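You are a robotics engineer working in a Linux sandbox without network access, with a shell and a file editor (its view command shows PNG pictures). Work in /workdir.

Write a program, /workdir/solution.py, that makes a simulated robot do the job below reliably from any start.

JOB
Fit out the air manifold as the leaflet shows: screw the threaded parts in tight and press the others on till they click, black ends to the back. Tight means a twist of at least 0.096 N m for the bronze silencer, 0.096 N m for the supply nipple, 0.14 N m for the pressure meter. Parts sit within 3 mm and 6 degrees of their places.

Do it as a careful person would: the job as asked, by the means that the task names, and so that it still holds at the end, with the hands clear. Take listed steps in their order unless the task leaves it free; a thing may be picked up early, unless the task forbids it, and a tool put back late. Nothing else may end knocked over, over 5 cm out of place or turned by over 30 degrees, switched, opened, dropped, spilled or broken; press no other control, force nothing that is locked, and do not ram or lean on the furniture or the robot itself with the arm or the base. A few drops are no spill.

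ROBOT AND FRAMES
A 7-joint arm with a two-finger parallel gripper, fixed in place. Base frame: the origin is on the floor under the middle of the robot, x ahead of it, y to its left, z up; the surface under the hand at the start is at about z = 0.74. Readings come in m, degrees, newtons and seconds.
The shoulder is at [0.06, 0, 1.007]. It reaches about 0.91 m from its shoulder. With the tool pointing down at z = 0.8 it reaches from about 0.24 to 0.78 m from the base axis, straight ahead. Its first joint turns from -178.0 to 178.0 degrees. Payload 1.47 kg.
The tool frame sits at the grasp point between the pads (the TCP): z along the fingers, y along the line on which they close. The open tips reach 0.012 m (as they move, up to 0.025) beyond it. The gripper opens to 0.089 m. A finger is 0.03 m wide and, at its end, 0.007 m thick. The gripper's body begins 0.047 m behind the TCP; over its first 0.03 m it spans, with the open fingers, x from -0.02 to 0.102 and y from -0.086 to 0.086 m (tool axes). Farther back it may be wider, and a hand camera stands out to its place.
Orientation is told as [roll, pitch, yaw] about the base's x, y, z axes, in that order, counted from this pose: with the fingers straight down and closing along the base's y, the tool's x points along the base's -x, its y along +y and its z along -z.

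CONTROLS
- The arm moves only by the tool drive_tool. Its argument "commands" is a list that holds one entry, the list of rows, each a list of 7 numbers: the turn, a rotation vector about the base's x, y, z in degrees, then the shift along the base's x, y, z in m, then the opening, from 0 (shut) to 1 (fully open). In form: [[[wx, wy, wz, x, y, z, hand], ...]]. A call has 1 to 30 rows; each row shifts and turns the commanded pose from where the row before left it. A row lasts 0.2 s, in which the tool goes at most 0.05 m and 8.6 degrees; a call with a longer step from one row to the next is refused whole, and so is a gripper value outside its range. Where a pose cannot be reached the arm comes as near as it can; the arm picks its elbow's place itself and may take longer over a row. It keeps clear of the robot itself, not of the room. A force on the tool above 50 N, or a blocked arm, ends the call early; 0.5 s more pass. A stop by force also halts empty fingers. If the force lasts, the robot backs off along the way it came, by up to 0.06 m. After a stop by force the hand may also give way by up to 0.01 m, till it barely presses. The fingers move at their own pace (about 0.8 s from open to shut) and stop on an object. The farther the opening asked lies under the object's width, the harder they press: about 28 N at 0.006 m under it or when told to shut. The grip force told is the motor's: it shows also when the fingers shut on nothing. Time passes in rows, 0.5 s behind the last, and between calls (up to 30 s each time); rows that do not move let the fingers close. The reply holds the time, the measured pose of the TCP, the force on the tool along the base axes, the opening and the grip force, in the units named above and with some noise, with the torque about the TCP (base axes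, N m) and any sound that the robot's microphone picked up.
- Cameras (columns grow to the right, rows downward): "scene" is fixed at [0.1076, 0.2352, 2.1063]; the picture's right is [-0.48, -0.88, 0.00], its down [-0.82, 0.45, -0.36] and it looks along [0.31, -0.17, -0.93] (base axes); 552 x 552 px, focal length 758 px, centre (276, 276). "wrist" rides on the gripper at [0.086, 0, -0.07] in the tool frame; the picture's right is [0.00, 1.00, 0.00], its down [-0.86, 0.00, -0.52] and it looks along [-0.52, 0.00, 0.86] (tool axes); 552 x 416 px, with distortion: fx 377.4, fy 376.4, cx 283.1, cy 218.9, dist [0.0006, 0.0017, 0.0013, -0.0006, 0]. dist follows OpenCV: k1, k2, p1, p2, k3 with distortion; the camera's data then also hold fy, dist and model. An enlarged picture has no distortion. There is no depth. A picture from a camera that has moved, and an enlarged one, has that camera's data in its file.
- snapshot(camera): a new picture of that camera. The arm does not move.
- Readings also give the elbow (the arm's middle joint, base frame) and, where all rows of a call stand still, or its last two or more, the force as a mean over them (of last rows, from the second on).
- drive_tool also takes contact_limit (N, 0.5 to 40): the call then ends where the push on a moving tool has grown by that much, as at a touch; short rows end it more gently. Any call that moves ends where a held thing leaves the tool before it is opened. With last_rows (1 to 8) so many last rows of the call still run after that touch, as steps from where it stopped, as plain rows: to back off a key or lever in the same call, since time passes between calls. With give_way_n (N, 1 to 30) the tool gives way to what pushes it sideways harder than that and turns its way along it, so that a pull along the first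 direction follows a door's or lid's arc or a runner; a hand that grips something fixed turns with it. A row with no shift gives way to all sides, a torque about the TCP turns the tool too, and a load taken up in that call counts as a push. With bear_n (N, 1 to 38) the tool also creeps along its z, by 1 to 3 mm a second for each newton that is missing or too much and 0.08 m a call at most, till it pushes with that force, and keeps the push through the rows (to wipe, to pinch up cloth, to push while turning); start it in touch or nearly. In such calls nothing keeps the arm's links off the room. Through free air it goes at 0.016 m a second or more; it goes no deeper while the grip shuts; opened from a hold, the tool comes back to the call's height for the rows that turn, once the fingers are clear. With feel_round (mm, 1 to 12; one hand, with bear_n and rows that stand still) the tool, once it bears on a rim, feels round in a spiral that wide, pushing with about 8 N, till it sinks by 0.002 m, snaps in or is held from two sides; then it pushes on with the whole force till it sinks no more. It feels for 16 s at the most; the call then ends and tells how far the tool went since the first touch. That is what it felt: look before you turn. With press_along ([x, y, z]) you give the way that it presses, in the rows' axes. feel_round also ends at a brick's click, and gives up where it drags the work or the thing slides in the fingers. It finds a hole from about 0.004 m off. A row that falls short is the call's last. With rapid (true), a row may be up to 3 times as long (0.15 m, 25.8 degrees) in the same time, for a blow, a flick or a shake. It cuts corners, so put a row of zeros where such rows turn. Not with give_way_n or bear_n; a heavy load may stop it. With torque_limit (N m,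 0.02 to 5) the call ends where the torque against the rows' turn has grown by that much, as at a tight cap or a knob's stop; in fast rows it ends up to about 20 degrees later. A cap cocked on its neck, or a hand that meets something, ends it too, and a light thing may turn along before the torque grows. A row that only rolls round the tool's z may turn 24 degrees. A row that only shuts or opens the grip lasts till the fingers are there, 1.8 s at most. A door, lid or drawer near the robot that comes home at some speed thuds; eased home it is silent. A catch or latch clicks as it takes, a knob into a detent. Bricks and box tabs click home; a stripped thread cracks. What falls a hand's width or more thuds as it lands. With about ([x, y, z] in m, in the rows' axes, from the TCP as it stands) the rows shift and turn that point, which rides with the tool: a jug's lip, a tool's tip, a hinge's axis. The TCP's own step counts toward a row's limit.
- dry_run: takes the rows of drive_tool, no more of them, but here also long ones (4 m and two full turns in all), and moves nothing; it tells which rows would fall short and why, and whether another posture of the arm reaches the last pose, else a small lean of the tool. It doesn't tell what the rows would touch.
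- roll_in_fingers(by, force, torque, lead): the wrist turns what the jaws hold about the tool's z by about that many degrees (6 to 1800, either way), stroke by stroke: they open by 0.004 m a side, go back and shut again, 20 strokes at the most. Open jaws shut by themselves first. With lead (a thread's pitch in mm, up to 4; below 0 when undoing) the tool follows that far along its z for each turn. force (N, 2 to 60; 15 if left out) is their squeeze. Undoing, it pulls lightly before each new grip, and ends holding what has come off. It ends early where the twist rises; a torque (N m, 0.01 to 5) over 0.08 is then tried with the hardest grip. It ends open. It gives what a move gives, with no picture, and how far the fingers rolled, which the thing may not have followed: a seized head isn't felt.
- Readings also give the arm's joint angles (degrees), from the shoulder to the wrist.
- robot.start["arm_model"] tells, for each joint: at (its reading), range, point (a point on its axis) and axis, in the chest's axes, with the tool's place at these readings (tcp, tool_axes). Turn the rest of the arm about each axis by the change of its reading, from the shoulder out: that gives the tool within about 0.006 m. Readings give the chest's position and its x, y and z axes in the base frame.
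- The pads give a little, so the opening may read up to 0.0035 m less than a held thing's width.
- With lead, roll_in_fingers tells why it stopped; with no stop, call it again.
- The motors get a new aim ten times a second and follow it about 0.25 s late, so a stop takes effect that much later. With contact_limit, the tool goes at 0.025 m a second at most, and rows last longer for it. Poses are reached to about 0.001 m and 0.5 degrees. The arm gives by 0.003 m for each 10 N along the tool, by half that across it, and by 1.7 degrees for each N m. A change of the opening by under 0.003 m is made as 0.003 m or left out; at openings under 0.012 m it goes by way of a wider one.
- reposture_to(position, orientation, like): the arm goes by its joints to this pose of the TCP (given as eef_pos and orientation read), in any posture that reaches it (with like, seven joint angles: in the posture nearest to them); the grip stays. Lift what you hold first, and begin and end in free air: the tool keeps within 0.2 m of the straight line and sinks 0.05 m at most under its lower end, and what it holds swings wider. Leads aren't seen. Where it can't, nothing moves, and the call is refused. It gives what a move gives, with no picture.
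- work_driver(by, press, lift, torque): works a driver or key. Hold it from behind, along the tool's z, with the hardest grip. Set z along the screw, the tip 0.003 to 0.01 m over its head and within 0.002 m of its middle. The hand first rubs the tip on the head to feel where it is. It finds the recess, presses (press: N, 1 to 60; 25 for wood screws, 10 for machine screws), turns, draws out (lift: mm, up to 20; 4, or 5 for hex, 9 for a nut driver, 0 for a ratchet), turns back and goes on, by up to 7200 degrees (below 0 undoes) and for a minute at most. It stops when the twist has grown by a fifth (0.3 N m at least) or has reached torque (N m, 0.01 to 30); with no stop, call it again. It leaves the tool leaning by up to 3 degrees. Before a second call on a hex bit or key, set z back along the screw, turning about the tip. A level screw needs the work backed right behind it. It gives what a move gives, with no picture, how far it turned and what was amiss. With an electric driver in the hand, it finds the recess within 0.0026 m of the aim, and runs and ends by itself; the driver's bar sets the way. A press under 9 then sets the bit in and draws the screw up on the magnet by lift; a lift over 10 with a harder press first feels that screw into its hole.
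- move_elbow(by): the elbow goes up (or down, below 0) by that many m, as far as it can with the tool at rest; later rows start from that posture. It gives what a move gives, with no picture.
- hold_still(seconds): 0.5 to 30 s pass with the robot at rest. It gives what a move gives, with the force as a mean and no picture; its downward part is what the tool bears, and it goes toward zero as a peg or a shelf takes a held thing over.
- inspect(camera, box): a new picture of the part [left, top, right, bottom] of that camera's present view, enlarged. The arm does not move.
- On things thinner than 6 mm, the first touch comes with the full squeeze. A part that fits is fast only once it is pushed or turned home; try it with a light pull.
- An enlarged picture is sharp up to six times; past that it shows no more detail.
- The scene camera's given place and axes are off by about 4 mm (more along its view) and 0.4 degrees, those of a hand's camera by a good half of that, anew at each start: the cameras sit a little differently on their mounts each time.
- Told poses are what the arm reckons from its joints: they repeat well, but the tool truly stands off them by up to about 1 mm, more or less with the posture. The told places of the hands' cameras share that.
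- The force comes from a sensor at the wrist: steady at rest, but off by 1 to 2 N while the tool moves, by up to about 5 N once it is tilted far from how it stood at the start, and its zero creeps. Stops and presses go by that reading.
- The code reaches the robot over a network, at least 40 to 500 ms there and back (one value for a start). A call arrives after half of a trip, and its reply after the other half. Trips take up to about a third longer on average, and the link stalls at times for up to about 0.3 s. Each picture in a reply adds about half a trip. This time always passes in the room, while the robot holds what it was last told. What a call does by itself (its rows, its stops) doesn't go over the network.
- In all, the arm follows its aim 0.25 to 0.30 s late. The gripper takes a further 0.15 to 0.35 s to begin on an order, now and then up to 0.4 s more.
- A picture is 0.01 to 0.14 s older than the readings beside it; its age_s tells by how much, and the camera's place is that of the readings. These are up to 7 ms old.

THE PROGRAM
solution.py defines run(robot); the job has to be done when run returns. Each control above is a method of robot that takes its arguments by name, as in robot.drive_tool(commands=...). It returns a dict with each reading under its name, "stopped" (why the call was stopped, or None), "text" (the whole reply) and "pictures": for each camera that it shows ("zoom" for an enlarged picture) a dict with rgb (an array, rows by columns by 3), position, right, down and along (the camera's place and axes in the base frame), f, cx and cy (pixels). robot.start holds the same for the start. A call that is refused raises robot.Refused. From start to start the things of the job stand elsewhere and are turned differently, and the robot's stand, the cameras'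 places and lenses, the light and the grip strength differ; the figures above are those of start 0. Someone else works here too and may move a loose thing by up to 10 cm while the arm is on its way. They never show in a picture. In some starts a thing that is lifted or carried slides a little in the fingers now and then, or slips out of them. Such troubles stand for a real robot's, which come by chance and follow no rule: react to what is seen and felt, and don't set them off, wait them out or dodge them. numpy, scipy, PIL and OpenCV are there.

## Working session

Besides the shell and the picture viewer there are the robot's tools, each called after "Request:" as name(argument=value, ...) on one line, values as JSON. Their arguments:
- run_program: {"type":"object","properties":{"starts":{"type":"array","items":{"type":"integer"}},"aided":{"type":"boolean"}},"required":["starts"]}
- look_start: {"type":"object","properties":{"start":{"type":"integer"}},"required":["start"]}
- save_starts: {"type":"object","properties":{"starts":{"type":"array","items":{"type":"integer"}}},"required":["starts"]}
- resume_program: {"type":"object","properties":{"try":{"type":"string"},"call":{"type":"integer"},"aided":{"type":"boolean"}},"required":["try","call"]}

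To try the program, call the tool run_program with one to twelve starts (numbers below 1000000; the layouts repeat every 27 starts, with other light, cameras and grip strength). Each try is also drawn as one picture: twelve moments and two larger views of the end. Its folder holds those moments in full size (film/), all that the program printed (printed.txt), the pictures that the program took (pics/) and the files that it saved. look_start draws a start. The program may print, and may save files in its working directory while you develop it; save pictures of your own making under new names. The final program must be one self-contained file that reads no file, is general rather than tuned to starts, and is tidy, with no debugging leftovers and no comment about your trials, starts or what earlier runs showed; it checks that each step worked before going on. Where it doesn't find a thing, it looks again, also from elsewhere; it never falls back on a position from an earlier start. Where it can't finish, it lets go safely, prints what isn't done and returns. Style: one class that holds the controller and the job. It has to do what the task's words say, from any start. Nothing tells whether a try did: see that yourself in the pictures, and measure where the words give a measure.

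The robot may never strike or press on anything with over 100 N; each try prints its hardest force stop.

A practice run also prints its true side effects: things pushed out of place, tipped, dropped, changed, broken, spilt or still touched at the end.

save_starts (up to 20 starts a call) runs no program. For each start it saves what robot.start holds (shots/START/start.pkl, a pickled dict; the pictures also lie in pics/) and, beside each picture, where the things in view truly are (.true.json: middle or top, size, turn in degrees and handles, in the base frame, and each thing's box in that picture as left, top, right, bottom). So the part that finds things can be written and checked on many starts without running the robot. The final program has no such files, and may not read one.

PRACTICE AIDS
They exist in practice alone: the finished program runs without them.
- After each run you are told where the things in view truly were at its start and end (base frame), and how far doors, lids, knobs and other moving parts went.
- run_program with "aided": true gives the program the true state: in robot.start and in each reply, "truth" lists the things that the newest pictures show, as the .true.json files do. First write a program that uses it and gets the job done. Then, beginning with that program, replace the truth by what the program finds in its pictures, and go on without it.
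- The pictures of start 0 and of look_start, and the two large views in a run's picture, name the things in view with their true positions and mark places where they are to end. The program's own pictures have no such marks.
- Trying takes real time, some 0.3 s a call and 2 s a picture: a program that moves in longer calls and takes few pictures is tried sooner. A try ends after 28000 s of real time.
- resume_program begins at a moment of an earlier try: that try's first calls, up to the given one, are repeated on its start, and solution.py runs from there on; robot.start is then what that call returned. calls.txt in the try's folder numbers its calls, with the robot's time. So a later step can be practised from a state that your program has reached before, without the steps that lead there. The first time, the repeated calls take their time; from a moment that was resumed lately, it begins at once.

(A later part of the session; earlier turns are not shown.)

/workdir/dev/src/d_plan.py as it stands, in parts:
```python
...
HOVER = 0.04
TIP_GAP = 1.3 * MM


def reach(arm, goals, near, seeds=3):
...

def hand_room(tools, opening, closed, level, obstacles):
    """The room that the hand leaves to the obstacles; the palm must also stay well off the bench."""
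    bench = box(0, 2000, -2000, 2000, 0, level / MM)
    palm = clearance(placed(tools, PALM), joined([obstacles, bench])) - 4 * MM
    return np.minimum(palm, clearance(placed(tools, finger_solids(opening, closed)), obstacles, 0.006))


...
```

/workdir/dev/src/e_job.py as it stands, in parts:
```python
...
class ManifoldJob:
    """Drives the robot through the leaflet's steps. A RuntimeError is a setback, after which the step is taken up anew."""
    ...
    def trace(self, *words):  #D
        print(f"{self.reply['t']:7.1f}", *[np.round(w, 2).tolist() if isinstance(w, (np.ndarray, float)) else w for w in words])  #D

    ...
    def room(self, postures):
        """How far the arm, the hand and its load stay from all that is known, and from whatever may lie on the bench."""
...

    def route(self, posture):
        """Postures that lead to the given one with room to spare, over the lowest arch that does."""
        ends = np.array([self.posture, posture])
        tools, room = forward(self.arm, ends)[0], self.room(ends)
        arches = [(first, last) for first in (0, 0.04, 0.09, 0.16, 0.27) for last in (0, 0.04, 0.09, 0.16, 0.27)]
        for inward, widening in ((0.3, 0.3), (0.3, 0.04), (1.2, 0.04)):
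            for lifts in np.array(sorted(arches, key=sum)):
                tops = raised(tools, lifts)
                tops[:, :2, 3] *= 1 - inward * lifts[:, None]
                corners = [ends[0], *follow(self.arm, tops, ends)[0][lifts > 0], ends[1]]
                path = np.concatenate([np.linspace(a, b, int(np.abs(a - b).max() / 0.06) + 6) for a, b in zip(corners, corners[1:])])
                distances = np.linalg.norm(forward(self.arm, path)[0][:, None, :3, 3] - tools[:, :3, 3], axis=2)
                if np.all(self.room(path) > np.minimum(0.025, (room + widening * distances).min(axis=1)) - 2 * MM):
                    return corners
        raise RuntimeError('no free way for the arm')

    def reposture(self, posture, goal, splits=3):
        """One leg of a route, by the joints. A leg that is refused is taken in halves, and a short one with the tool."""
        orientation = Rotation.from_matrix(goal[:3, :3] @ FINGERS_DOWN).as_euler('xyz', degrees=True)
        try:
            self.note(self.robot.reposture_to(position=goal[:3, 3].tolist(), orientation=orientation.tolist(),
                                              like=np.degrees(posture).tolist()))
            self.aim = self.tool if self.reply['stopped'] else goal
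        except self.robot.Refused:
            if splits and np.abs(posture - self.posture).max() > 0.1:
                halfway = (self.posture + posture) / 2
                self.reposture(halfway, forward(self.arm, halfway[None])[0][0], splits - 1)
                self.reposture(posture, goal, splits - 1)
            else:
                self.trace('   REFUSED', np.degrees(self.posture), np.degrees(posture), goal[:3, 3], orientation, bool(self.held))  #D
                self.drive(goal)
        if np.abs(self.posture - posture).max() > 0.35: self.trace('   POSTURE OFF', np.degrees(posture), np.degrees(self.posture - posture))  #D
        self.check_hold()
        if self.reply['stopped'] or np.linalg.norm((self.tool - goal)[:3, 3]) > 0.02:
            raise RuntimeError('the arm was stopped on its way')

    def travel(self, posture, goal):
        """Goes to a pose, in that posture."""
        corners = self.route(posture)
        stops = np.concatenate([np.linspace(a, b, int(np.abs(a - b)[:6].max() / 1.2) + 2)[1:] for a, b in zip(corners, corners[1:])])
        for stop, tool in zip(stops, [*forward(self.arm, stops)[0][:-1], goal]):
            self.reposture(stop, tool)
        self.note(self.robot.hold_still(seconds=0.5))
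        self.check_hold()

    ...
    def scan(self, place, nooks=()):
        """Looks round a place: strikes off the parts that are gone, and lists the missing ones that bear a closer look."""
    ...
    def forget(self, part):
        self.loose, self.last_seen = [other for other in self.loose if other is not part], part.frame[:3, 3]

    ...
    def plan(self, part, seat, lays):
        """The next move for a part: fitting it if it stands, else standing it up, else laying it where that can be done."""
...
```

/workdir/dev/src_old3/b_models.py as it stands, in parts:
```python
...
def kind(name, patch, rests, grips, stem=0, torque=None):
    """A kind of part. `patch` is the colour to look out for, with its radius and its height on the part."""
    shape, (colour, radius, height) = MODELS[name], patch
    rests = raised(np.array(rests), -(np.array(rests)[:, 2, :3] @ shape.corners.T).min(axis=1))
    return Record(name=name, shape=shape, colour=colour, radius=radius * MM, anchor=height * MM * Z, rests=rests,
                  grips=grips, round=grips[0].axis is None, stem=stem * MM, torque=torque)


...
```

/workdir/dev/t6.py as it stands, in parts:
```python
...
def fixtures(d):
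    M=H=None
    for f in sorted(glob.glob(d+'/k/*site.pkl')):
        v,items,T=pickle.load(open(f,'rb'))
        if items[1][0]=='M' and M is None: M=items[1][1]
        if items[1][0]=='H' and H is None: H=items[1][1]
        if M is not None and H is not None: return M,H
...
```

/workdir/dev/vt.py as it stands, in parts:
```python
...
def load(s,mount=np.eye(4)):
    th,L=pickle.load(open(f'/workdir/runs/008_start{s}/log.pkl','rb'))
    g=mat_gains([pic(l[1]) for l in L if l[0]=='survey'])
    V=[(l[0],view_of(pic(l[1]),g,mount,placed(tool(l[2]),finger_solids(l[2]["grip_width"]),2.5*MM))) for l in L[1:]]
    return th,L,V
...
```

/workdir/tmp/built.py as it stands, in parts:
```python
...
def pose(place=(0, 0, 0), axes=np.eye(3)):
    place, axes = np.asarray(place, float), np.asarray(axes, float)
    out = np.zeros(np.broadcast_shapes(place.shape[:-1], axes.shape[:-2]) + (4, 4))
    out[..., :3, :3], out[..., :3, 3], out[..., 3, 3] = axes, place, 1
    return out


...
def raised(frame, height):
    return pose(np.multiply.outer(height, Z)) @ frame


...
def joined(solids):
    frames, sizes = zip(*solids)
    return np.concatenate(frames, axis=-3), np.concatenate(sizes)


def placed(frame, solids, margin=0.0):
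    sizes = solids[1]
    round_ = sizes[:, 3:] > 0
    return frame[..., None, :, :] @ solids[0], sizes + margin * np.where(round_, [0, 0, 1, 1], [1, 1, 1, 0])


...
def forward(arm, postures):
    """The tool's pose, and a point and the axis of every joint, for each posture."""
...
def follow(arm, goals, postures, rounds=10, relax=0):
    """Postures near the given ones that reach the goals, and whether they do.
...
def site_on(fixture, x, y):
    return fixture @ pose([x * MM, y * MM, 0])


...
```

View /workdir/tmp/a.png

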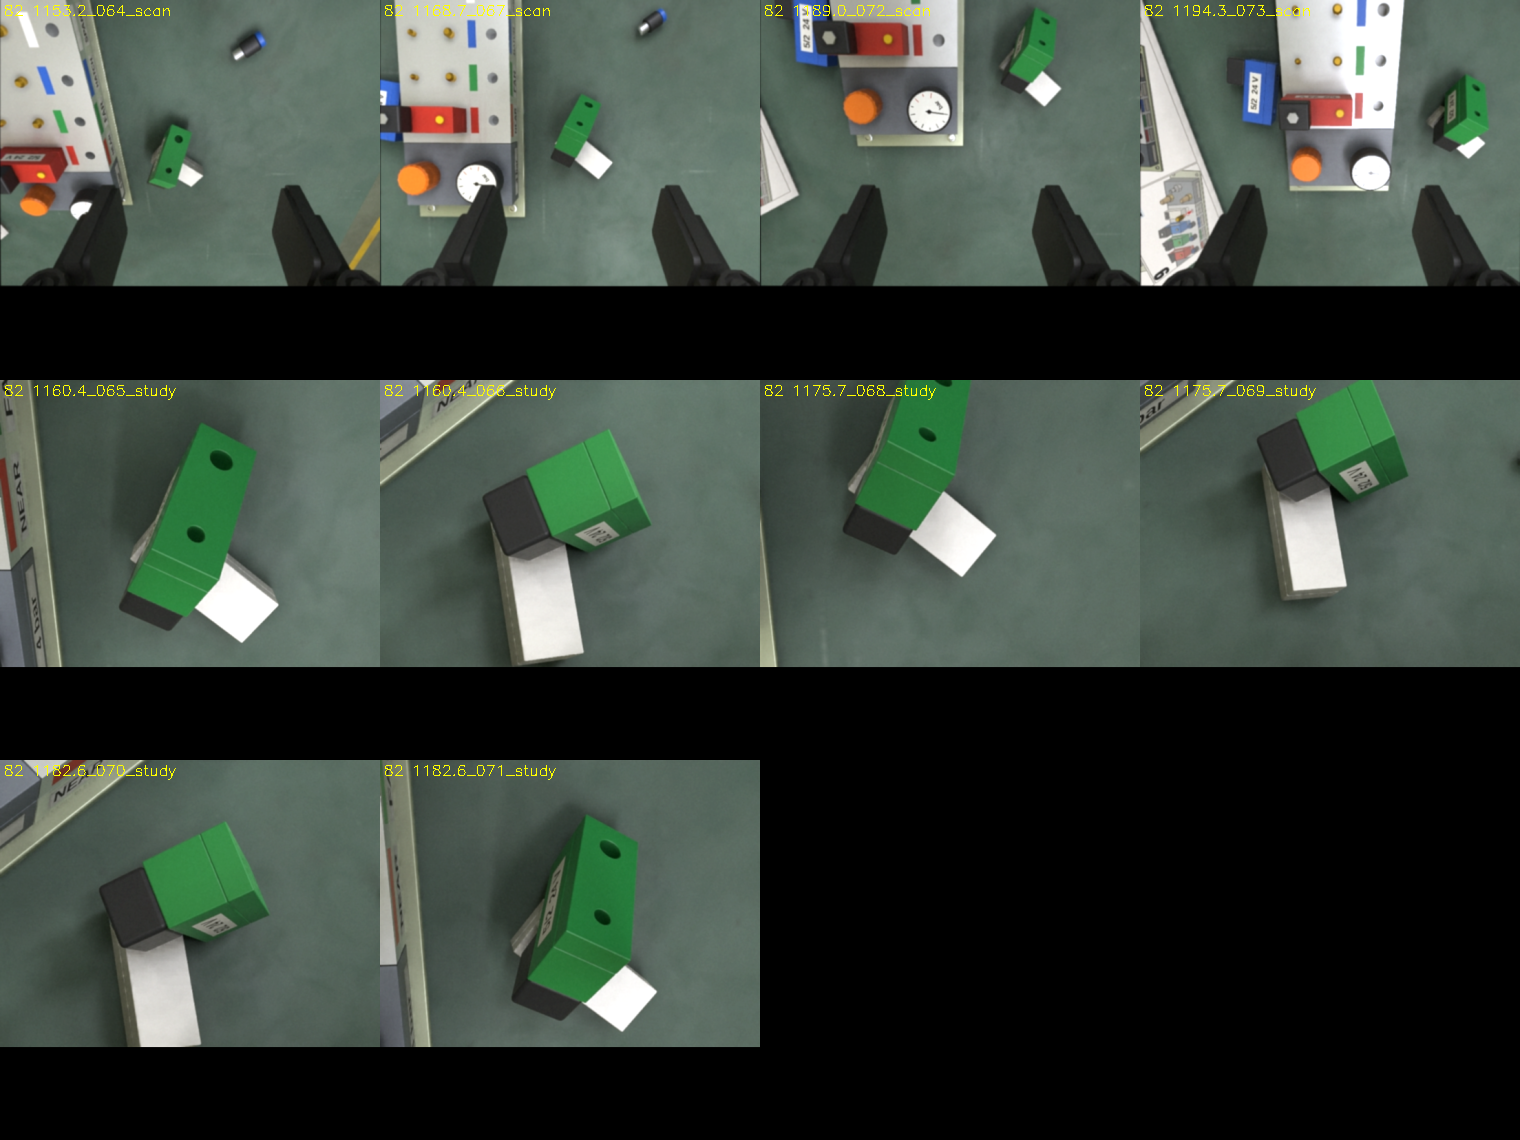

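```bash
cd /workdir/dev; sed -n '1,/^def fit/p' src/c_vision.py | sed -n '4,200p'; sed -n '/^def guesses/,/^def find_parts/p' src/c_vision.py
```

```text
# ---------------------------------------------------------------- pictures

MAT_COLOUR = np.array([70.0, 84.0, 75.0])
HUES = dict(red=(2, 14, 0.17), orange=(34, 12, 0.22), brass=(66, 26, 0.2), yellow=(77, 14, 0.4),
            green=(142, 16, 0.31), blue=(245, 28, 0.15))
CUBE = np.array(np.meshgrid([-1, 1], [-1, 1], [-1, 1])).reshape(3, -1).T
NOTHING = np.zeros((0, 4, 4)), np.zeros((0, 4))


def ramp(values, zero, one):
    return np.clip((values - zero) / (one - zero), 0, 1)


def tones(rgb):
    """Brightness, redness and yellowness."""
    red, green, blue = np.moveaxis(rgb, -1, 0)
    value = np.maximum(np.maximum(red, green), blue)
    return value, (red - green) / (value + 12), (green - blue) / (value + 12)


def likeness(colour, rgb):
    """From 0 to 1, how well pixels pass for a colour."""
    value, a, b = tones(rgb)
    strength = np.hypot(a, b)
    if colour in HUES:
        hue, width, least = HUES[colour]
        off = np.abs((np.degrees(np.arctan2(b, a)) - hue + 180) % 360 - 180)
        return ramp(off, 1.5 * width, width) * ramp(strength, 0.75 * least, 1.25 * least)
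    if colour == 'shade':
        return np.ones_like(value)
    if colour == 'mat':
        return ramp(-a, 0.04, 0.08) * ramp(b, -0.08, -0.02)
    neutral = ramp(strength, 0.2, 0.12) * ramp(-a, 0.11, 0.05)
    if colour == 'white':
        return neutral * ramp(value, 65, 115)
    if colour == 'black':
        return np.maximum(neutral * ramp(value, 105, 70), ramp(value, 28, 18))
    return neutral if colour == 'grey' else np.maximum(neutral, 0.6 * ramp(strength, 0.4, 0.3))


def contrast(colour, inner, outer):
    """How much two sets of pixels differ, for an edge with that colour on its inner side."""
    red, green, blue = np.moveaxis(outer - inner, -1, 0)
    light = (red + green + blue) / 3
    change = np.sqrt(0.3 * light ** 2 + 2 * (red - green) ** 2 + (green - blue) ** 2)
    return change * (light > 0) if colour == 'shade' else change


def edge_evidence(colour, inner, outer):
    level = (tones(inner)[0] + tones(outer)[0]) / 2
    alike = 0 if colour in ('shade', 'metal', 'grey') else likeness(colour, outer)
    return likeness(colour, inner) * (1 - 0.5 * alike) * ramp(contrast(colour, inner, outer) / (level + 20), 0.03, 0.16)


def mat_gains(pictures):
    """The factors that give the bench mat, which fills most of a wide picture, its usual colour."""
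    pixels = np.concatenate([picture['rgb'][::4, ::4].reshape(-1, 3) for picture in pictures]).astype(float)
    return MAT_COLOUR / np.median(pixels[pixels[:, 1] > 1.08 * pixels[:, 0]], axis=0)


def view_of(picture, gains, mount=np.eye(4), hand=None):
    """A picture with its camera; `mount` corrects the camera's told place and `hand` is what blocks its sight."""
    axes = Rotation.from_matrix(np.transpose([picture['right'], picture['down'], picture['along']])).as_matrix()
    focal, centre = np.array([picture['f'], picture.get('fy', picture['f'])]), np.array([picture['cx'], picture['cy']]) - 0.5
    rgb = picture['rgb']
    if picture.get('dist') is not None:
        matrix = np.array([[focal[0], 0, centre[0]], [0, focal[1], centre[1]], [0, 0, 1]])
        rgb = cv2.undistort(rgb, matrix, np.array(picture['dist']))
    rgb = cv2.GaussianBlur(np.float32(rgb * gains), (0, 0), 0.7)
    return Record(rgb=rgb, frame=pose(picture['position'], axes) @ mount, focal=focal, centre=centre, hand=hand)


def project(view, points):
    local = (points - view.frame[:3, 3]) @ view.frame[:3, :3]
    return local[..., :2] / local[..., 2:].clip(0.01) * view.focal + view.centre


def rays(view, pixels):
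    flat = (pixels - view.centre) / view.focal
    return np.concatenate([flat, np.ones_like(flat[..., :1])], axis=-1) @ view.frame[:3, :3].T


def on_level(view, pixel, heights):
    ray = rays(view, np.asarray(pixel, float))
    return view.frame[:3, 3] + ray * ((heights - view.frame[2, 3]) / ray[..., 2])[..., None]


def in_picture(view, pixels, border=2):
    return np.all((pixels > border) & (pixels < np.array(view.rgb.shape[1::-1]) - 1 - border), axis=-1)


def first_hits(eyes, points, solids):
    """How far in front of each point the line of sight enters each solid; minus infinity where it misses it."""
    frames, sizes = solids
    axes = np.float32(frames[:, :3, :3].transpose(1, 2, 0).reshape(3, -1))
    start = (np.float32(points) @ axes).reshape(len(points), 3, -1) - np.float32(inverse(frames)[:, :3, 3].T * -1)
    way = (np.float32(unit(points - eyes)) @ axes).reshape(start.shape) + np.float32(1e-9)
    half, radius = np.float32(sizes[:, :3] + sizes[:, 3:] * [1, 1, 0]).T, np.float32(sizes[:, 3])
    middle, span = -start / way, half / np.abs(way)
    enter, leave = (middle - span).max(axis=1), (middle + span).min(axis=1)
    flat = way[:, 0] ** 2 + way[:, 1] ** 2
    middle = -(start[:, 0] * way[:, 0] + start[:, 1] * way[:, 1]) / flat
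    square = middle ** 2 - (start[:, 0] ** 2 + start[:, 1] ** 2 - radius ** 2) / flat
    span = np.where(radius > 0, np.sqrt(square.clip(0)), np.inf)
    enter, leave = np.maximum(enter, middle - span), np.minimum(leave, middle + span)
    return np.where(enter < leave, -enter, -np.inf)


def in_sight(view, points, others=None):
    """Which points lie in the picture, with neither the hand nor the other solids before them."""
    seen = in_picture(view, project(view, points))
    for solids in (view.hand, others):
        if solids is not None and seen.any():
            seen[seen] = first_hits(view.frame[:3, 3], points[seen], solids).max(axis=1) < 0.7 * MM
    return seen


def outline(shape, frames, view):
    """For each pose of a model, the edge points that show as a border of their colour.

    Returns the pose's and the point's number, the point in the base frame, and the direction out of its piece."""
    eyes = (inverse(frames) @ view.frame[:, 3])[:, :3]
    facing = [eyes @ face.T > np.sum(face * shape.points, axis=1) for face in shape.faces.transpose(1, 0, 2)]
    crease = facing[0] & facing[1] & shape.creased
    which, index = np.nonzero((facing[0] != facing[1]) | crease)
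    points, own = shape.points[index], shape.piece[index]
    out = unit(np.cross(points - eyes[which], shape.tangents[index]))
    out[np.sum(out * shape.faces[index].sum(axis=1), axis=1) < 0] *= -1
    hits = first_hits(eyes[which], points + 0.3 * MM * out, shape.solids)
    hits[np.arange(len(own)), own] = -np.inf
    merges = (shape.colours[:, None] == shape.colours)[own] & (hits > -np.inf) & ~shape.creased[index, None]
    keep = ~np.any(merges | (hits > 1.2 * MM), axis=1)
    which, axes = which[keep], frames[which[keep], :3, :3]
    return which, index[keep], (axes @ points[keep, :, None])[..., 0] + frames[which, :3, 3], (axes @ out[keep, :, None])[..., 0]


def sample(rgb, pixels):
    return cv2.remap(rgb, *np.float32(np.moveaxis(pixels, -1, 0)), cv2.INTER_LINEAR, borderMode=cv2.BORDER_REPLICATE)


def find_edges(shape, frame, view, reach, others=None):
    """Looks across the model's outline, up to `reach` either way, for the edges that the picture shows."""
    _, index, points, out = outline(shape, frame[None], view)
    seen = in_sight(view, points, others)
    if seen.sum() < 5:
        return None
    index, points, out = index[seen], points[seen], out[seen]
    pixel = np.linalg.norm(points - view.frame[:3, 3], axis=1) / view.focal[0]
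    pitch = np.maximum(reach / 6, 0.6 * pixel)
    steps = np.arange(-9, 10)
    profile = sample(view.rgb, project(view, points[:, None] + (pitch[:, None] * steps)[..., None] * out[:, None]))
    evidence, slope = np.zeros((2, len(points), 13))
    colours = shape.colours[shape.piece[index]]
    for colour in set(colours):
        rows = profile[colours == colour]
        evidence[colours == colour] = edge_evidence(colour, rows[:, :-6], rows[:, 6:])
        slope[colours == colour] = contrast(colour, rows[:, 2:-4], rows[:, 4:-2])
    inner = slope[:, 1:-1]
    peaks = (inner >= slope[:, :-2]) & (inner > slope[:, 2:])
    merit = peaks * evidence[:, 1:-1] * np.sqrt(inner / slope.max(axis=1, keepdims=True).clip(1e-6))
    best = (merit * np.exp(-(steps[4:-4] / 6) ** 2)).argmax(axis=1)
    before, top, after = (slope[np.arange(len(points)), best + k] for k in range(3))
    offsets = (best - 5 + (0.5 * (after - before) / (2 * top - before - after).clip(1e-6)).clip(-0.5, 0.5)) * pitch
    return Record(points=points, out=out, offsets=offsets, pitch=pitch, index=index,
                  merit=merit[np.arange(len(points)), best], lengths=shape.lengths[index])


def fit(shape, frame, views, spread, reaches=(3, 2, 1.2, 0.8), axes=np.eye(3), others=None, calibrate=False):
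def guesses(shape, frames, view, slack, count=3):
    """The likeliest few of many poses of a model, each moved level by up to `slack` to where it suits best."""
    middle = carry(frames[0], shape.middle)
    scale = view.focal[0] / np.linalg.norm(middle - view.frame[:3, 3])
    step = max(1.0, 0.025 * shape.size * scale)
    play = int(slack * scale / step + 1)
    half = int(1.1 * shape.size * scale / step) + play
    corner = project(view, middle) - half * step
    blurred = cv2.blur(view.rgb, (int(step) | 1,) * 2)
    grid = np.moveaxis(np.mgrid[:2 * half + 1, :2 * half + 1][::-1], 0, -1) * step + corner
    shifted = np.array([sample(blurred, grid + 1.5 * step * np.array([np.cos(way), np.sin(way)]))
                        for way in np.arange(12) * np.pi / 6])
    seen = in_sight(view, on_level(view, grid[::3, ::3].reshape(-1, 2), middle[2])).reshape(len(grid[::3]), -1)
    seen = cv2.resize(np.float32(seen), grid.shape[:2], interpolation=cv2.INTER_NEAREST)
    names, numbers = np.unique(shape.colours, return_inverse=True)
    maps = np.array([(edge_evidence(name, np.roll(shifted, 6, axis=0), shifted) - 0.35) * seen for name in names], np.float32)
    windows = np.lib.stride_tricks.sliding_window_view(maps, (2 * play + 1,) * 2, axis=(2, 3))
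    which, index, points, out = outline(shape, frames, view)
    pixels = project(view, points)
    across = project(view, points + MM * out) - pixels
    way = np.rint(np.arctan2(across[:, 1], across[:, 0]) * 6 / np.pi).astype(int) % 12
    column, row = np.rint((pixels - corner) / step - play).astype(int).clip(0, windows.shape[2] - 1).T
    votes = windows[numbers[shape.piece[index]], way, row, column].reshape(len(which), -1)
    scores = csr_matrix((np.float32(shape.lengths[index]), (which, np.arange(len(which)))), (len(frames), len(which))) @ votes
    chosen = []
    for k in np.argsort(-scores.max(axis=1)):
        if all(np.abs(frames[k, :3, :3] - other[:3, :3]).max() > 0.4 for other in chosen):
            centre = carry(frames[k], shape.middle)
            shift = (np.array(divmod(scores[k].argmax(), 2 * play + 1))[::-1] - play) * step
            chosen.append(pose(on_level(view, project(view, centre) + shift, centre[2]) - centre) @ frames[k])
            if len(chosen) == count:
                break
    return chosen


def spots(view, colour, radius, level, others=None):
    """The pixels at the middle of patches of a colour that are at least about that large, off the known solids."""
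    size = radius * view.focal[0] / np.linalg.norm(on_level(view, view.centre, level) - view.frame[:3, 3])
    shrink = max(1.0, size / 2.5)
    small = cv2.resize(view.rgb, None, fx=1 / shrink, fy=1 / shrink, interpolation=cv2.INTER_AREA)
    mask = np.float32(likeness(colour, small))
    for frame, sizes in zip(*joined([solids for solids in (view.hand, others) if solids is not None] + [NOTHING])):
        corners = carry(frame, CUBE * (sizes[:3] + sizes[3] * np.array([0.9, 0.9, 0])))
        if np.any((corners - view.frame[:3, 3]) @ view.frame[:3, 2] > 0.02):
            cv2.fillConvexPoly(mask, cv2.convexHull(np.int32(project(view, corners) / shrink)), 0)
    cover = sum(weight * cv2.GaussianBlur(mask, (0, 0), width * size / shrink, borderType=cv2.BORDER_CONSTANT)
                for weight, width in ((1, 0.8), (0.3, 2)))
    rows, columns = np.nonzero((cover > 0.42) & (cover == cv2.dilate(cover, np.ones((9, 9)))))
    pixels = (np.stack([columns, rows], axis=1)[np.argsort(-cover[rows, columns])] + 0.5) * shrink - 0.5
    apart = [k for k, pixel in enumerate(pixels) if np.all(np.linalg.norm(pixels[:k] - pixel, axis=1) > 1.5 * size)]
    return pixels[apart]


def poses_at(view, pixel, rests, anchor, yaw_step):
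    """The resting poses, turned every way, with the anchor point where that pixel shows it."""
    frames = (turn(Z, np.arange(0, 360, yaw_step))[:, None] @ rests).reshape(-1, 4, 4)
    anchors = (frames @ np.append(anchor, 1))[:, :3]
    return pose(on_level(view, pixel, anchors[:, 2]) - anchors) @ frames


def find_fixture(shape, views, rest, colour, radius, anchor, slack):
    """The best match for a large thing that stands on the bench."""
    fits, coarse = [], shape.size / MM / 25
    for view in views:
        for pixel in spots(view, colour, radius, carry(rest, anchor)[2])[:5]:
            if within_reach(on_level(view, pixel, carry(rest, anchor)[2]), 1.2):
                rough = guesses(shape, poses_at(view, pixel, rest[None], anchor, 4), view, slack, 1)[0]
                frames = poses_at(view, project(view, carry(rough, anchor)), rest[None], anchor, 4)
                fits += [fit(shape, frame, [view], (30, 30, 3, 0.3, 0.3, 8), (coarse, coarse / 2, 3))
                         for frame in guesses(shape, frames, view, slack / 3, 2)]
    fits = [fit(shape, found.frame, views, (9, 9, 5, 0.3, 0.3, 3), (9, 6, 4))
            for found in sorted(fits, key=lambda found: -found.gain)[:4]]
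    return max(fits, key=lambda found: found.gain, default=None)


def within_reach(point, distance=1.0):
    return point[0] > 0.15 and np.hypot(point[0], point[1]) < distance


def match_part(kind, view, pixel, level, others):
    """The best few fits of a part that rests on that level, about where the pixel shows it."""
    frames = poses_at(view, pixel, raised(kind.rests, level), kind.anchor, 7.5)
    return [fit(kind.shape, frame, [view], (4, 4, 1, 2, 2, 6), (3, 1.5, 1), others=others)
            for frame in guesses(kind.shape, frames, view, 0.4 * kind.shape.size)]


def reversals(shape, frame):
    """The poses of a model that fill much the same room as this one: upside down, or end for end."""
    return frame @ pose(shape.middle) @ turn(np.eye(3), 180) @ pose(-shape.middle)


def bench_outline(views, level):
    """The polygon round all that the pictures show of the bench mat."""
    points = []
    for view in views:
        mask = cv2.erode(np.uint8(likeness('mat', cv2.blur(view.rgb, (5, 5))) > 0.9), np.ones((7, 7)))
        patches = cv2.findContours(mask, cv2.RETR_EXTERNAL, cv2.CHAIN_APPROX_SIMPLE)[0]
        if patches:
            points.append(on_level(view, max(patches, key=cv2.contourArea)[:, 0], level))
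    return cv2.convexHull(np.float32(np.concatenate(points)[:, :2]))


def inside(polygon, point):
    return cv2.pointPolygonTest(polygon, (float(point[0]), float(point[1])), True)


def find_parts(kinds, views, level, bench, others):
```

```bash
cd /workdir; cat dev/rolls.py | head -30; grep -n -m3 -B1 -A2 "reposture" runs/031_start77/calls.txt | cut -c1-260; awk '$0~/ 14(3[0-9]|4[0-9])\./' runs/031_start77/calls.txt | cut -c1-240
```

```text
from vt import *
import glob,re
rows=[]
for f in sorted(glob.glob('/workdir/runs/0[12][1489]_start*/out.txt')):
    d=f[:-8]; L=open(f).read().split('\n'); t=0; z=None; plan=None
    scans=sorted(glob.glob(d+'/k/*scan.pkl'))
    for i,l in enumerate(L):
        m=re.match(r' *([\d.]+) ',l); t=float(m[1]) if m else t
        m=re.search(r'plan (\w+) (\w+)',l); plan=m[2] if m else plan
        m=re.search(r'left the tool.* z ([\d.]+)',l); z=float(m[1]) if m else z
        m=re.search(r'the (\w+) slipped out',l)
        if m:
            n=m[1]; s=[x for x in scans if float(x.split('/')[-1][:7])>t]
            if not s: continue
            v=pickle.load(open(s[0],'rb'))[0]; p=on_level(v,v.centre-[0,v.focal[1]*np.tan(np.radians(6))],.74)
            q=None
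            for k in L[i:]:
                mm=re.search(r'study %s .* at (\[.*\])'%n,k)
                if mm: q=np.array(eval(mm[1]))/1000; break
            rows.append((n,d[-11:],plan,z,p[:2].round(2),None if q is None else q[:2].round(2),0 if q is None else np.linalg.norm((q-p)[:2])))
for r in sorted(rows,key=lambda r:(r[0],r[-1])): print(*r[:-1],round(r[-1],2))
1:1 2.7 s reposture_to
2:2 4.7 s reposture_to
3-3 5.8 s hold_still
4-4 5.9 s snapshot
5:5 7.5 s reposture_to
6-6 8.7 s hold_still
7-7 8.8 s snapshot
704 1430.6 s hold_still
705 1430.7 s inspect
706 1431.9 s drive_tool
707 1434.1 s drive_tool
708 1435.4 s drive_tool
709 1438.4 s drive_tool
710 1440.2 s reposture_to
711 1441.5 s reposture_to
712 1442.6 s reposture_to
713 1444.2 s reposture_to
714 1445.1 s drive_tool
715 1446.5 s drive_tool
716 1447.5 s drive_tool
717 1449.7 s reposture_to
```

```bash
cd /workdir/dev; sed -i "s#0\[12\]\[1489\]_start#0[123][1489]_start#; s#^for r in sorted.*#print(len(rows)); [print(n,' '.join(f'{r[3]}:{r[-1]*100:.0f}' for r in sorted(rows,key=lambda r:r[3] or 0) if r[0]==n and r[3])) for n in KINDS]#" rolls.py; python3 rolls.py; python3 - <<'E'
import glob,re,numpy as np
D=[];C=0
for f in sorted(glob.glob('/workdir/runs/0[23][1489]_start*/out.txt')):
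    t=g=0
    for l in open(f):
        m=re.match(r' *([\d.]+) ',l); t=float(m[1]) if m else t
        if ' grip ' in l: g=t; C+=1
        if 'slipped' in l: D.append(round(t-g))
print(C,len(D),sorted(D))
E
```

```text
92
red 0.82:7 0.82:2 0.82:12 0.83:0 0.83:12 0.83:3 0.84:8 0.84:5 0.86:10 0.87:7
green 0.81:0 0.84:8 0.85:2 0.85:9 0.86:15 0.86:2 0.87:4
blue 0.8:1 0.81:1 0.85:7 0.85:8 0.85:5 0.85:5 0.88:12 0.9:20 0.97:7
cap 0.83:17 0.85:6
silencer 0.79:2 0.79:1 0.8:6 0.8:3 0.8:2 0.8:1 0.81:3 0.81:3 0.81:3 0.83:1 0.83:4 0.84:8 0.84:5 0.85:13 0.85:8 0.85:19 0.85:3 0.86:0 0.86:8 0.86:4 0.86:9 0.87:1 0.87:12 0.9:23
stopper 
fitting 0.78:3 0.8:3 0.8:4 0.83:11 0.83:44 0.83:11 0.84:4 0.84:1 0.84:4 0.85:4 0.85:10 0.85:9 0.85:10 0.85:6 0.86:4
meter 0.85:2 0.86:3 0.86:12 0.86:11 0.86:0 0.87:5 0.87:10
blank 0.8:0 0.84:6 0.94:17
nipple 0.8:1 0.81:2 0.81:6 0.81:2 0.81:1 0.83:3 0.83:2 0.83:11 0.85:6 0.85:13 0.86:11 0.86:9 0.87:7 0.89:6 0.9:9
2006 80 [2, 2, 2, 2, 2, 3, 3, 3, 3, 3, 3, 3, 3, 3, 3, 3, 4, 5, 5, 5, 5, 5, 5, 5, 5, 5, 5, 5, 5, 5, 5, 6, 6, 6, 6, 6, 6, 6, 6, 6, 6, 6, 6, 6, 6, 7, 7, 7, 7, 7, 7, 7, 7, 7, 7, 8, 8, 8, 8, 8, 8, 9, 9, 9, 9, 10, 10, 10, 10, 10, 11, 11, 16, 18, 18, 23, 32, 72, 151, 166]
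```

```bash
cd /workdir/dev; python3 - <<'E'
p='src/e_job.py'; s=open(p).read()
a=s.index("    def route(self, posture):"); b=s.index("    def reposture(self")
s=s[:a]+'''    def has_way(self, postures, ends, margin, widening=0.3):
        """Which postures keep that margin; near the ends of their route, less is asked of them."""
        distances = np.linalg.norm(forward(self.arm, postures)[0][:, None, :3, 3] - forward(self.arm, ends)[0][:, :3, 3], axis=2)
        return self.room(postures) > np.minimum(margin, (self.room(ends) + widening * distances).min(axis=1)) - 2 * MM

    def route(self, ends):
        """Postures that lead from one to the other with room to spare, over the lowest arch that does."""
        arches = [(first, last) for first in (0, 0.04, 0.09, 0.16, 0.27) for last in (0, 0.04, 0.09, 0.16, 0.27)]
        for inward, widening in ((0.3, 0.3), (0.3, 0.04), (1.2, 0.04)):
            for lifts in np.array(sorted(arches, key=sum)):
                tops = raised(forward(self.arm, ends)[0], lifts)
                tops[:, :2, 3] *= 1 - inward * lifts[:, None]
                corners = [ends[0], *follow(self.arm, tops, ends)[0][lifts > 0], ends[1]]
                if self.has_way(path_through(corners), ends, 0.025, widening).all():
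                    return corners
        raise RuntimeError('no free way for the arm')

    def low_route(self, ends):
        """A route in short legs and as low as there is room, so that a part that slips out can't get far. None if there is none."""
        layers = layers_between(self.arm, ends)
        needed = self.has_way(layers.reshape(-1, 7), ends, 0.02).reshape(layers.shape[:2]).argmax(axis=0)
        stops = range(0, len(needed), SAMPLES_PER_LEG)
        corners = [layers[needed[max(k - SAMPLES_PER_LEG, 0):k + SAMPLES_PER_LEG + 1].max(), k] for k in stops]
        corners = [ends[0], *(corner for corner in corners if np.abs(corner - ends).max(axis=1).min() > 0.01), ends[1]]
        return corners if self.has_way(path_through(corners), ends, 0.016, 0.2).all() else None

'''+s[b:]
old="""        corners = self.route(posture)
"""
new="""        ends = np.array([self.posture, posture])
        corners = self.held and self.low_route(ends)
        if self.held: self.trace('   carry', len(corners) if corners else 'HIGH', corners and forward(self.arm, np.array(corners))[0][:, 2, 3].max())  #D
        corners = corners or self.route(ends)
"""
assert old in s; s=s.replace(old,new)
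open(p,'w').write(s)
p='src/d_plan.py'; s=open(p).read()
s=s.replace("TIP_GAP = 1.3 * MM\n","TIP_GAP = 1.3 * MM\nSAMPLES_PER_LEG = 4\n")
old="def hand_room("
new='''def path_through(corners):
    return np.concatenate([np.linspace(a, b, int(np.abs(a - b).max() / 0.06) + 6) for a, b in zip(corners, corners[1:])])


def layers_between(arm, ends):
    """Rows of postures that take the tool from one end to the other in an arc round the base, each row higher than the last."""
    x, y, z = forward(arm, ends)[0][:, :3, 3].T
    legs = int(max(np.linalg.norm(np.diff([x, y, z])) / 0.045, np.abs(ends[1] - ends[0]).max() / 0.5)) + 1
    guide = np.linspace(*ends, SAMPLES_PER_LEG * legs + 1)
    radius, bearing, height = np.linspace(*np.transpose([np.hypot(x, y), np.arctan2(y, x), z]), len(guide)).T
    tools = pose(np.transpose([radius * np.cos(bearing), radius * np.sin(bearing), height]), forward(arm, guide)[0][:, :3, :3])
    goals = raised(tools, np.arange(0, 0.17, 0.012)[:, None])
    return follow(arm, goals.reshape(-1, 4, 4), np.tile(guide, (len(goals), 1)))[0].reshape(len(goals), -1, 7)


def hand_room('''
s=s.replace(old,new,1); open(p,'w').write(s)
E
cat > t13.py <<'E'
# offline: heights of carrying routes in whole planned jobs
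from t6 import *
import e_job,d_plan
from d_plan import *
class Rb:
    Refused=KeyError
    start=pickle.load(open('/workdir/shots/6/start.pkl','rb'))
job=e_job.ManifoldJob(Rb()); job.trace=lambda *a:None
def stat(c):
    P=np.concatenate([np.linspace(a,b,12) for a,b in zip(c,c[1:])]); T=forward(job.arm,P)[0][:,:3,3]
    w=np.linalg.norm(np.diff(T,axis=0),axis=1)+1e-6
    return np.average(T[1:,2],weights=w)-.74,T[:,2].max()-.74,np.hypot(T[:,0],T[:,1]).max(),w.sum(),len(c)-1,np.abs(np.diff(c,axis=0))[:,:6].max()
def work(d):
    M,H=fixtures(d); job.manifold,job.holder,job.level=M,H,M[2,3]-.036; x,y=M[:2,3]
    job.bench=np.float32([[x-.39,y-.7],[x+.45,y-.7],[x+.45,y+.7],[x-.39,y+.7]])[:,None]
    job.fixtures=joined([placed(M,MANIFOLD_SOLIDS),placed(H,HOLDER_SOLIDS),placed(pose([x+.2,y,.74]),LEAFLET_SOLIDS)])
    items=pickle.load(open(sorted(glob.glob(d+'/k/*scan.pkl'))[0],'rb'))[1]
    job.loose=[Record(kind=KINDS[n],frame=fr,floor=job.level,known=True) for n,fr in items]; job.fitted=[]; out=[]
    for n,x,y in STEPS:
        p=next((p for p in job.loose if p.kind.name==n),None); lays=0
        for _ in range(5 if p else 0):
            job.held=None; m=job.plan(p,site_on(M,x,y),lays)
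            if not m: break
            job.forget(p); job.held=Record(kind=p.kind,hand=m.grasp.hand,width=m.grasp.width); job.width=m.grasp.width
            ends=np.array([m.grasp.posture,m.placing.posture]); t=time.time(); low=job.low_route(ends); t=time.time()-t; old=job.route(ends)
            out.append((*stat(old),*stat(low or old),low is None,t))
            p.frame,p.floor=m.placing.frame,m.placing.site[2,3]; lays+=m.purpose=='lay'; job.posture=m.placing.posture
            if m.purpose=='fit': job.fitted.append(p); break
            job.loose.append(p)
    return out
if __name__=='__main__':
    D=[d for d in sorted(glob.glob('/workdir/runs/0[23][18]_start*')) if glob.glob(d+'/k/*scan.pkl')][-10:]
    R=np.array(sum(Pool(2).map(work,D),[]),float); print(len(R),'fallback',R[:,12].sum(),'cpu',R[:,13].mean())
    for i,n in enumerate(['mean z','max z','max r','length','legs','joint step']): print(n,np.percentile(R[:,i],[10,50,90,100]).round(3),np.percentile(R[:,i+6],[10,50,90,100]).round(3))
E
python3 t13.py
```

```text
220 fallback 6.0 cpu 0.14040538289330223
mean z [0.094 0.121 0.145 0.195] [0.078 0.098 0.122 0.195]
max z [0.108 0.154 0.218 0.339] [0.088 0.112 0.147 0.339]
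max r [0.574 0.64  0.734 0.882] [0.574 0.632 0.721 0.882]
length [0.195 0.422 0.91  1.124] [0.135 0.361 0.7   0.993]
legs [2. 3. 3. 3.] [ 6.   9.  15.1 19. ]
joint step [0.351 0.735 2.255 2.865] [0.07  0.119 0.493 2.753]
```

```bash
cd /workdir/dev; python3 - <<'E'
s=open('t13.py').read()
s=s.replace("            out.append((*stat(old)","""            if low is None or stat(low)[1]>.19:
                L=layers_between(job.arm,ends); ok=job.has_way(L.reshape(-1,7),ends,.02).reshape(L.shape[:2])
                print(n,m.purpose,low is None,np.degrees(ends).round().astype(int).tolist(),''.join('%x'%k if a else '-' for k,a in zip(ok.argmax(0),ok.any(0))),np.round(stat(old)[1:3],2))
            out.append((*stat(old)""")
open('t13.py','w').write(s)
E
python3 t13.py | head -14 | cut -c1-230
```

```text
fitting stand True [[59, 44, 1, 125, 65, -54, -12], [-38, 31, -1, 107, 49, 41, 74]] 0111222222222222222222345555677777777777765444345555532221110 [0.23 0.69]
fitting stand True [[59, 44, 1, 125, 65, -54, -12], [-38, 31, -1, 107, 48, 41, 74]] 0111222222222222222222345555677777777777765444345555532221110 [0.23 0.69]
stopper stand True [[59, 44, 1, 125, 65, -55, -12], [-38, 31, -1, 107, 48, 41, 75]] 0111222222222222222222345555677777777777765444345555532221110 [0.23 0.69]
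fitting lay True [[17, 47, -1, 73, 7, 70, 27], [45, 42, 0, 85, -4, 65, -14]] 0544444432222222222211110 [0.1  0.67]
blue lay True [[9, 44, 0, 79, 0, 57, 19], [38, 35, 0, 99, 0, 46, -130]] 05556655444442122222222111110 [0.34 0.71]
blank fit True [[-18, 26, 42, 119, 155, -43, -105], [4, 29, -6, 102, 3, 49, 87]] 01111222222222222222223334430 [0.19 0.73]
220 fallback 6.0 cpu 0.14361190579154276
mean z [0.094 0.121 0.145 0.195] [0.078 0.098 0.122 0.195]
max z [0.108 0.154 0.218 0.339] [0.088 0.112 0.147 0.339]
max r [0.574 0.64  0.734 0.882] [0.574 0.632 0.721 0.882]
length [0.195 0.422 0.91  1.124] [0.135 0.361 0.7   0.993]
legs [2. 3. 3. 3.] [ 6.   9.  15.1 19. ]
joint step [0.351 0.735 2.255 2.865] [0.07  0.119 0.493 2.753]
```

```bash
cd /workdir/dev; python3 - <<'E'
s=open('t13.py').read()
s=s.replace("                print(n,m.purpose,low is None,","""                nd=ok.argmax(0); c=[ends[0]]+[L[nd[max(k-4,0):k+5].max(),k] for k in range(0,len(nd),4)]+[ends[1]]
                print([ (i,round(job.room(path_through(c[i:i+2])).min()*1e3)) for i in range(len(c)-1) if not job.has_way(path_through(c[i:i+2]),ends,.016,.2).all()],len(c),(job.room(ends)*1e3).round())
                0 and print(n,m.purpose,low is None,""")
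open('t13.py','w').write(s)
E
python3 t13.py | head -7 | cut -c1-230
```

```text
[(2, 8)] 10 [12. 15.]
[(0, 5)] 9 [ 5. -5.]
[(0, 6)] 10 [ 6. -5.]
[(5, 13)] 18 [-1.  4.]
[(5, 10)] 18 [-1.  4.]
[(5, 11)] 18 [-0.  4.]
220 fallback 6.0 cpu 0.14002901098944925
```

```bash
cd /workdir/dev; sed -i 's/ends, 0.016, 0.2).all() else None/ends, 0.012, 0.04).all() else None/' src/e_job.py; sed -i 's/ends,.016,.2)/ends,.012,.04)/' t13.py; python3 t13.py | cut -c1-200; cat t10.py | head -50; cat vt.py
```

```text
[(2, 8)] 10 [12. 15.]
220 fallback 1.0 cpu 0.13784235174005682
mean z [0.094 0.121 0.145 0.195] [0.078 0.098 0.121 0.132]
max z [0.108 0.154 0.218 0.339] [0.088 0.112 0.146 0.187]
max r [0.574 0.64  0.734 0.882] [0.574 0.632 0.721 0.882]
length [0.195 0.422 0.91  1.124] [0.135 0.361 0.692 0.878]
legs [2. 3. 3. 3.] [ 6.  9. 16. 19.]
joint step [0.351 0.735 2.255 2.865] [0.07  0.119 0.48  2.753]
# offline: the real study() on saved views, then the planner on the result
from vt import *
import e_job,glob
from e_job import *
class Fake(ManifoldJob):
    def __init__(s):
        s.arm=arm_from(pickle.load(open('/workdir/shots/47/start.pkl','rb'))); s.posture=np.radians([20,20,0,100,0,60,0.])
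        s.level=.74; s.manifold=pose([.665,0,.776]); s.holder=pose([.68,-.32,.758])
        s.fixtures=joined([placed(s.manifold,MANIFOLD_SOLIDS),placed(s.holder,HOLDER_SOLIDS)])
        s.loose,s.fitted,s.failed=[],[],[]; s.bench=np.float32([[.25,-.75],[1.1,-.75],[1.1,.75],[.25,.75]])[:,None]
    def trace(s,*a): pass
    def keep(s,*a): pass
    def face(s,*a,**k): pass
    def close_up(s,*a): return s.queue.pop(0)
j=Fake()
for tag in ('01178.5','01211.3','01788.8'):
    j.queue=[]
    for f in sorted(glob.glob(f'/workdir/runs/024_start47/k/{tag}*study.pkl')):
        v,items,T=pickle.load(open(f,'rb')); v.rgb=np.float32(v.rgb); j.queue.append(v)
    p=Record(kind=KINDS['cap'],frame=items[0][1],floor=.74,known=False); j.loose=[p]
    print(tag,j.study(p),'tilt',round(angle(p.frame[:3,2],Z)),'turned from logged',round(angle(p.frame[:3,2],items[0][1][:3,2])))
    lays=0
    for _ in range(5):
        m=j.plan(p,site_on(j.manifold,*CAP_STEM),lays); print('   ',m.purpose,round(m.cost,1),m.placing.frame[:3,3].round(3))
        if m.purpose=='fit': break
        lays+=m.purpose=='lay'; p.frame=m.placing.frame
import sys; sys.path.insert(0,'/workdir/dev/src')
from d_plan import *
import pickle,time
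from mont import mont,pic
S=(1,3,5,8,9,10,11,14,17,23,24,26)
NAMES={'pressure meter':'meter','bronze silencer':'silencer','supply nipple':'nipple','regulator cap':'cap','red solenoid valve':'red','green solenoid valve':'green','blue solenoid valve':'blue','blanking plate':'blank','hose fitting':'fitting','port stopper':'stopper'}
def tool(r): return pose(r['eef_pos'],Rotation.from_euler('xyz',r['orientation'],degrees=True).as_matrix()@FINGERS_DOWN)
def load(s,mount=np.eye(4)):
    th,L=pickle.load(open(f'/workdir/runs/008_start{s}/log.pkl','rb'))
    g=mat_gains([pic(l[1]) for l in L if l[0]=='survey'])
    V=[(l[0],view_of(pic(l[1]),g,mount,placed(tool(l[2]),finger_solids(l[2]["grip_width"]),2.5*MM))) for l in L[1:]]
    return th,L,V
def draw(view,items,zoom=1,reach=1,crop=None,others=None):
    im=(view.rgb*1.3).clip(0,255).astype(np.uint8)
    im=cv2.resize(im,None,fx=zoom,fy=zoom,interpolation=cv2.INTER_CUBIC)
    for shape,frame in items:
        e=find_edges(shape,frame,view,reach*MM,others)
        if not e: continue
        for u,m,o,p in zip((project(view,e.points)+.5)*zoom-.5,e.merit,e.offsets,e.pitch):
            cv2.circle(im,(int(u[0]*16),int(u[1]*16)),20,(0,255,255) if m>0.3 and abs(o)<2*max(p,.25*MM) else (255,0,255),-1,cv2.LINE_AA,4)
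    if crop is not None:
        shape,frame=items[0]; u=(project(view,carry(frame,shape.corners))+.5)*zoom
        c=(u.min(0)+u.max(0))/2; h=np.ptp(u,axis=0).max()*crop/2
        im=cv2.getRectSubPix(im,(int(2*h),int(2*h)),tuple(map(float,c)))
    return im
```

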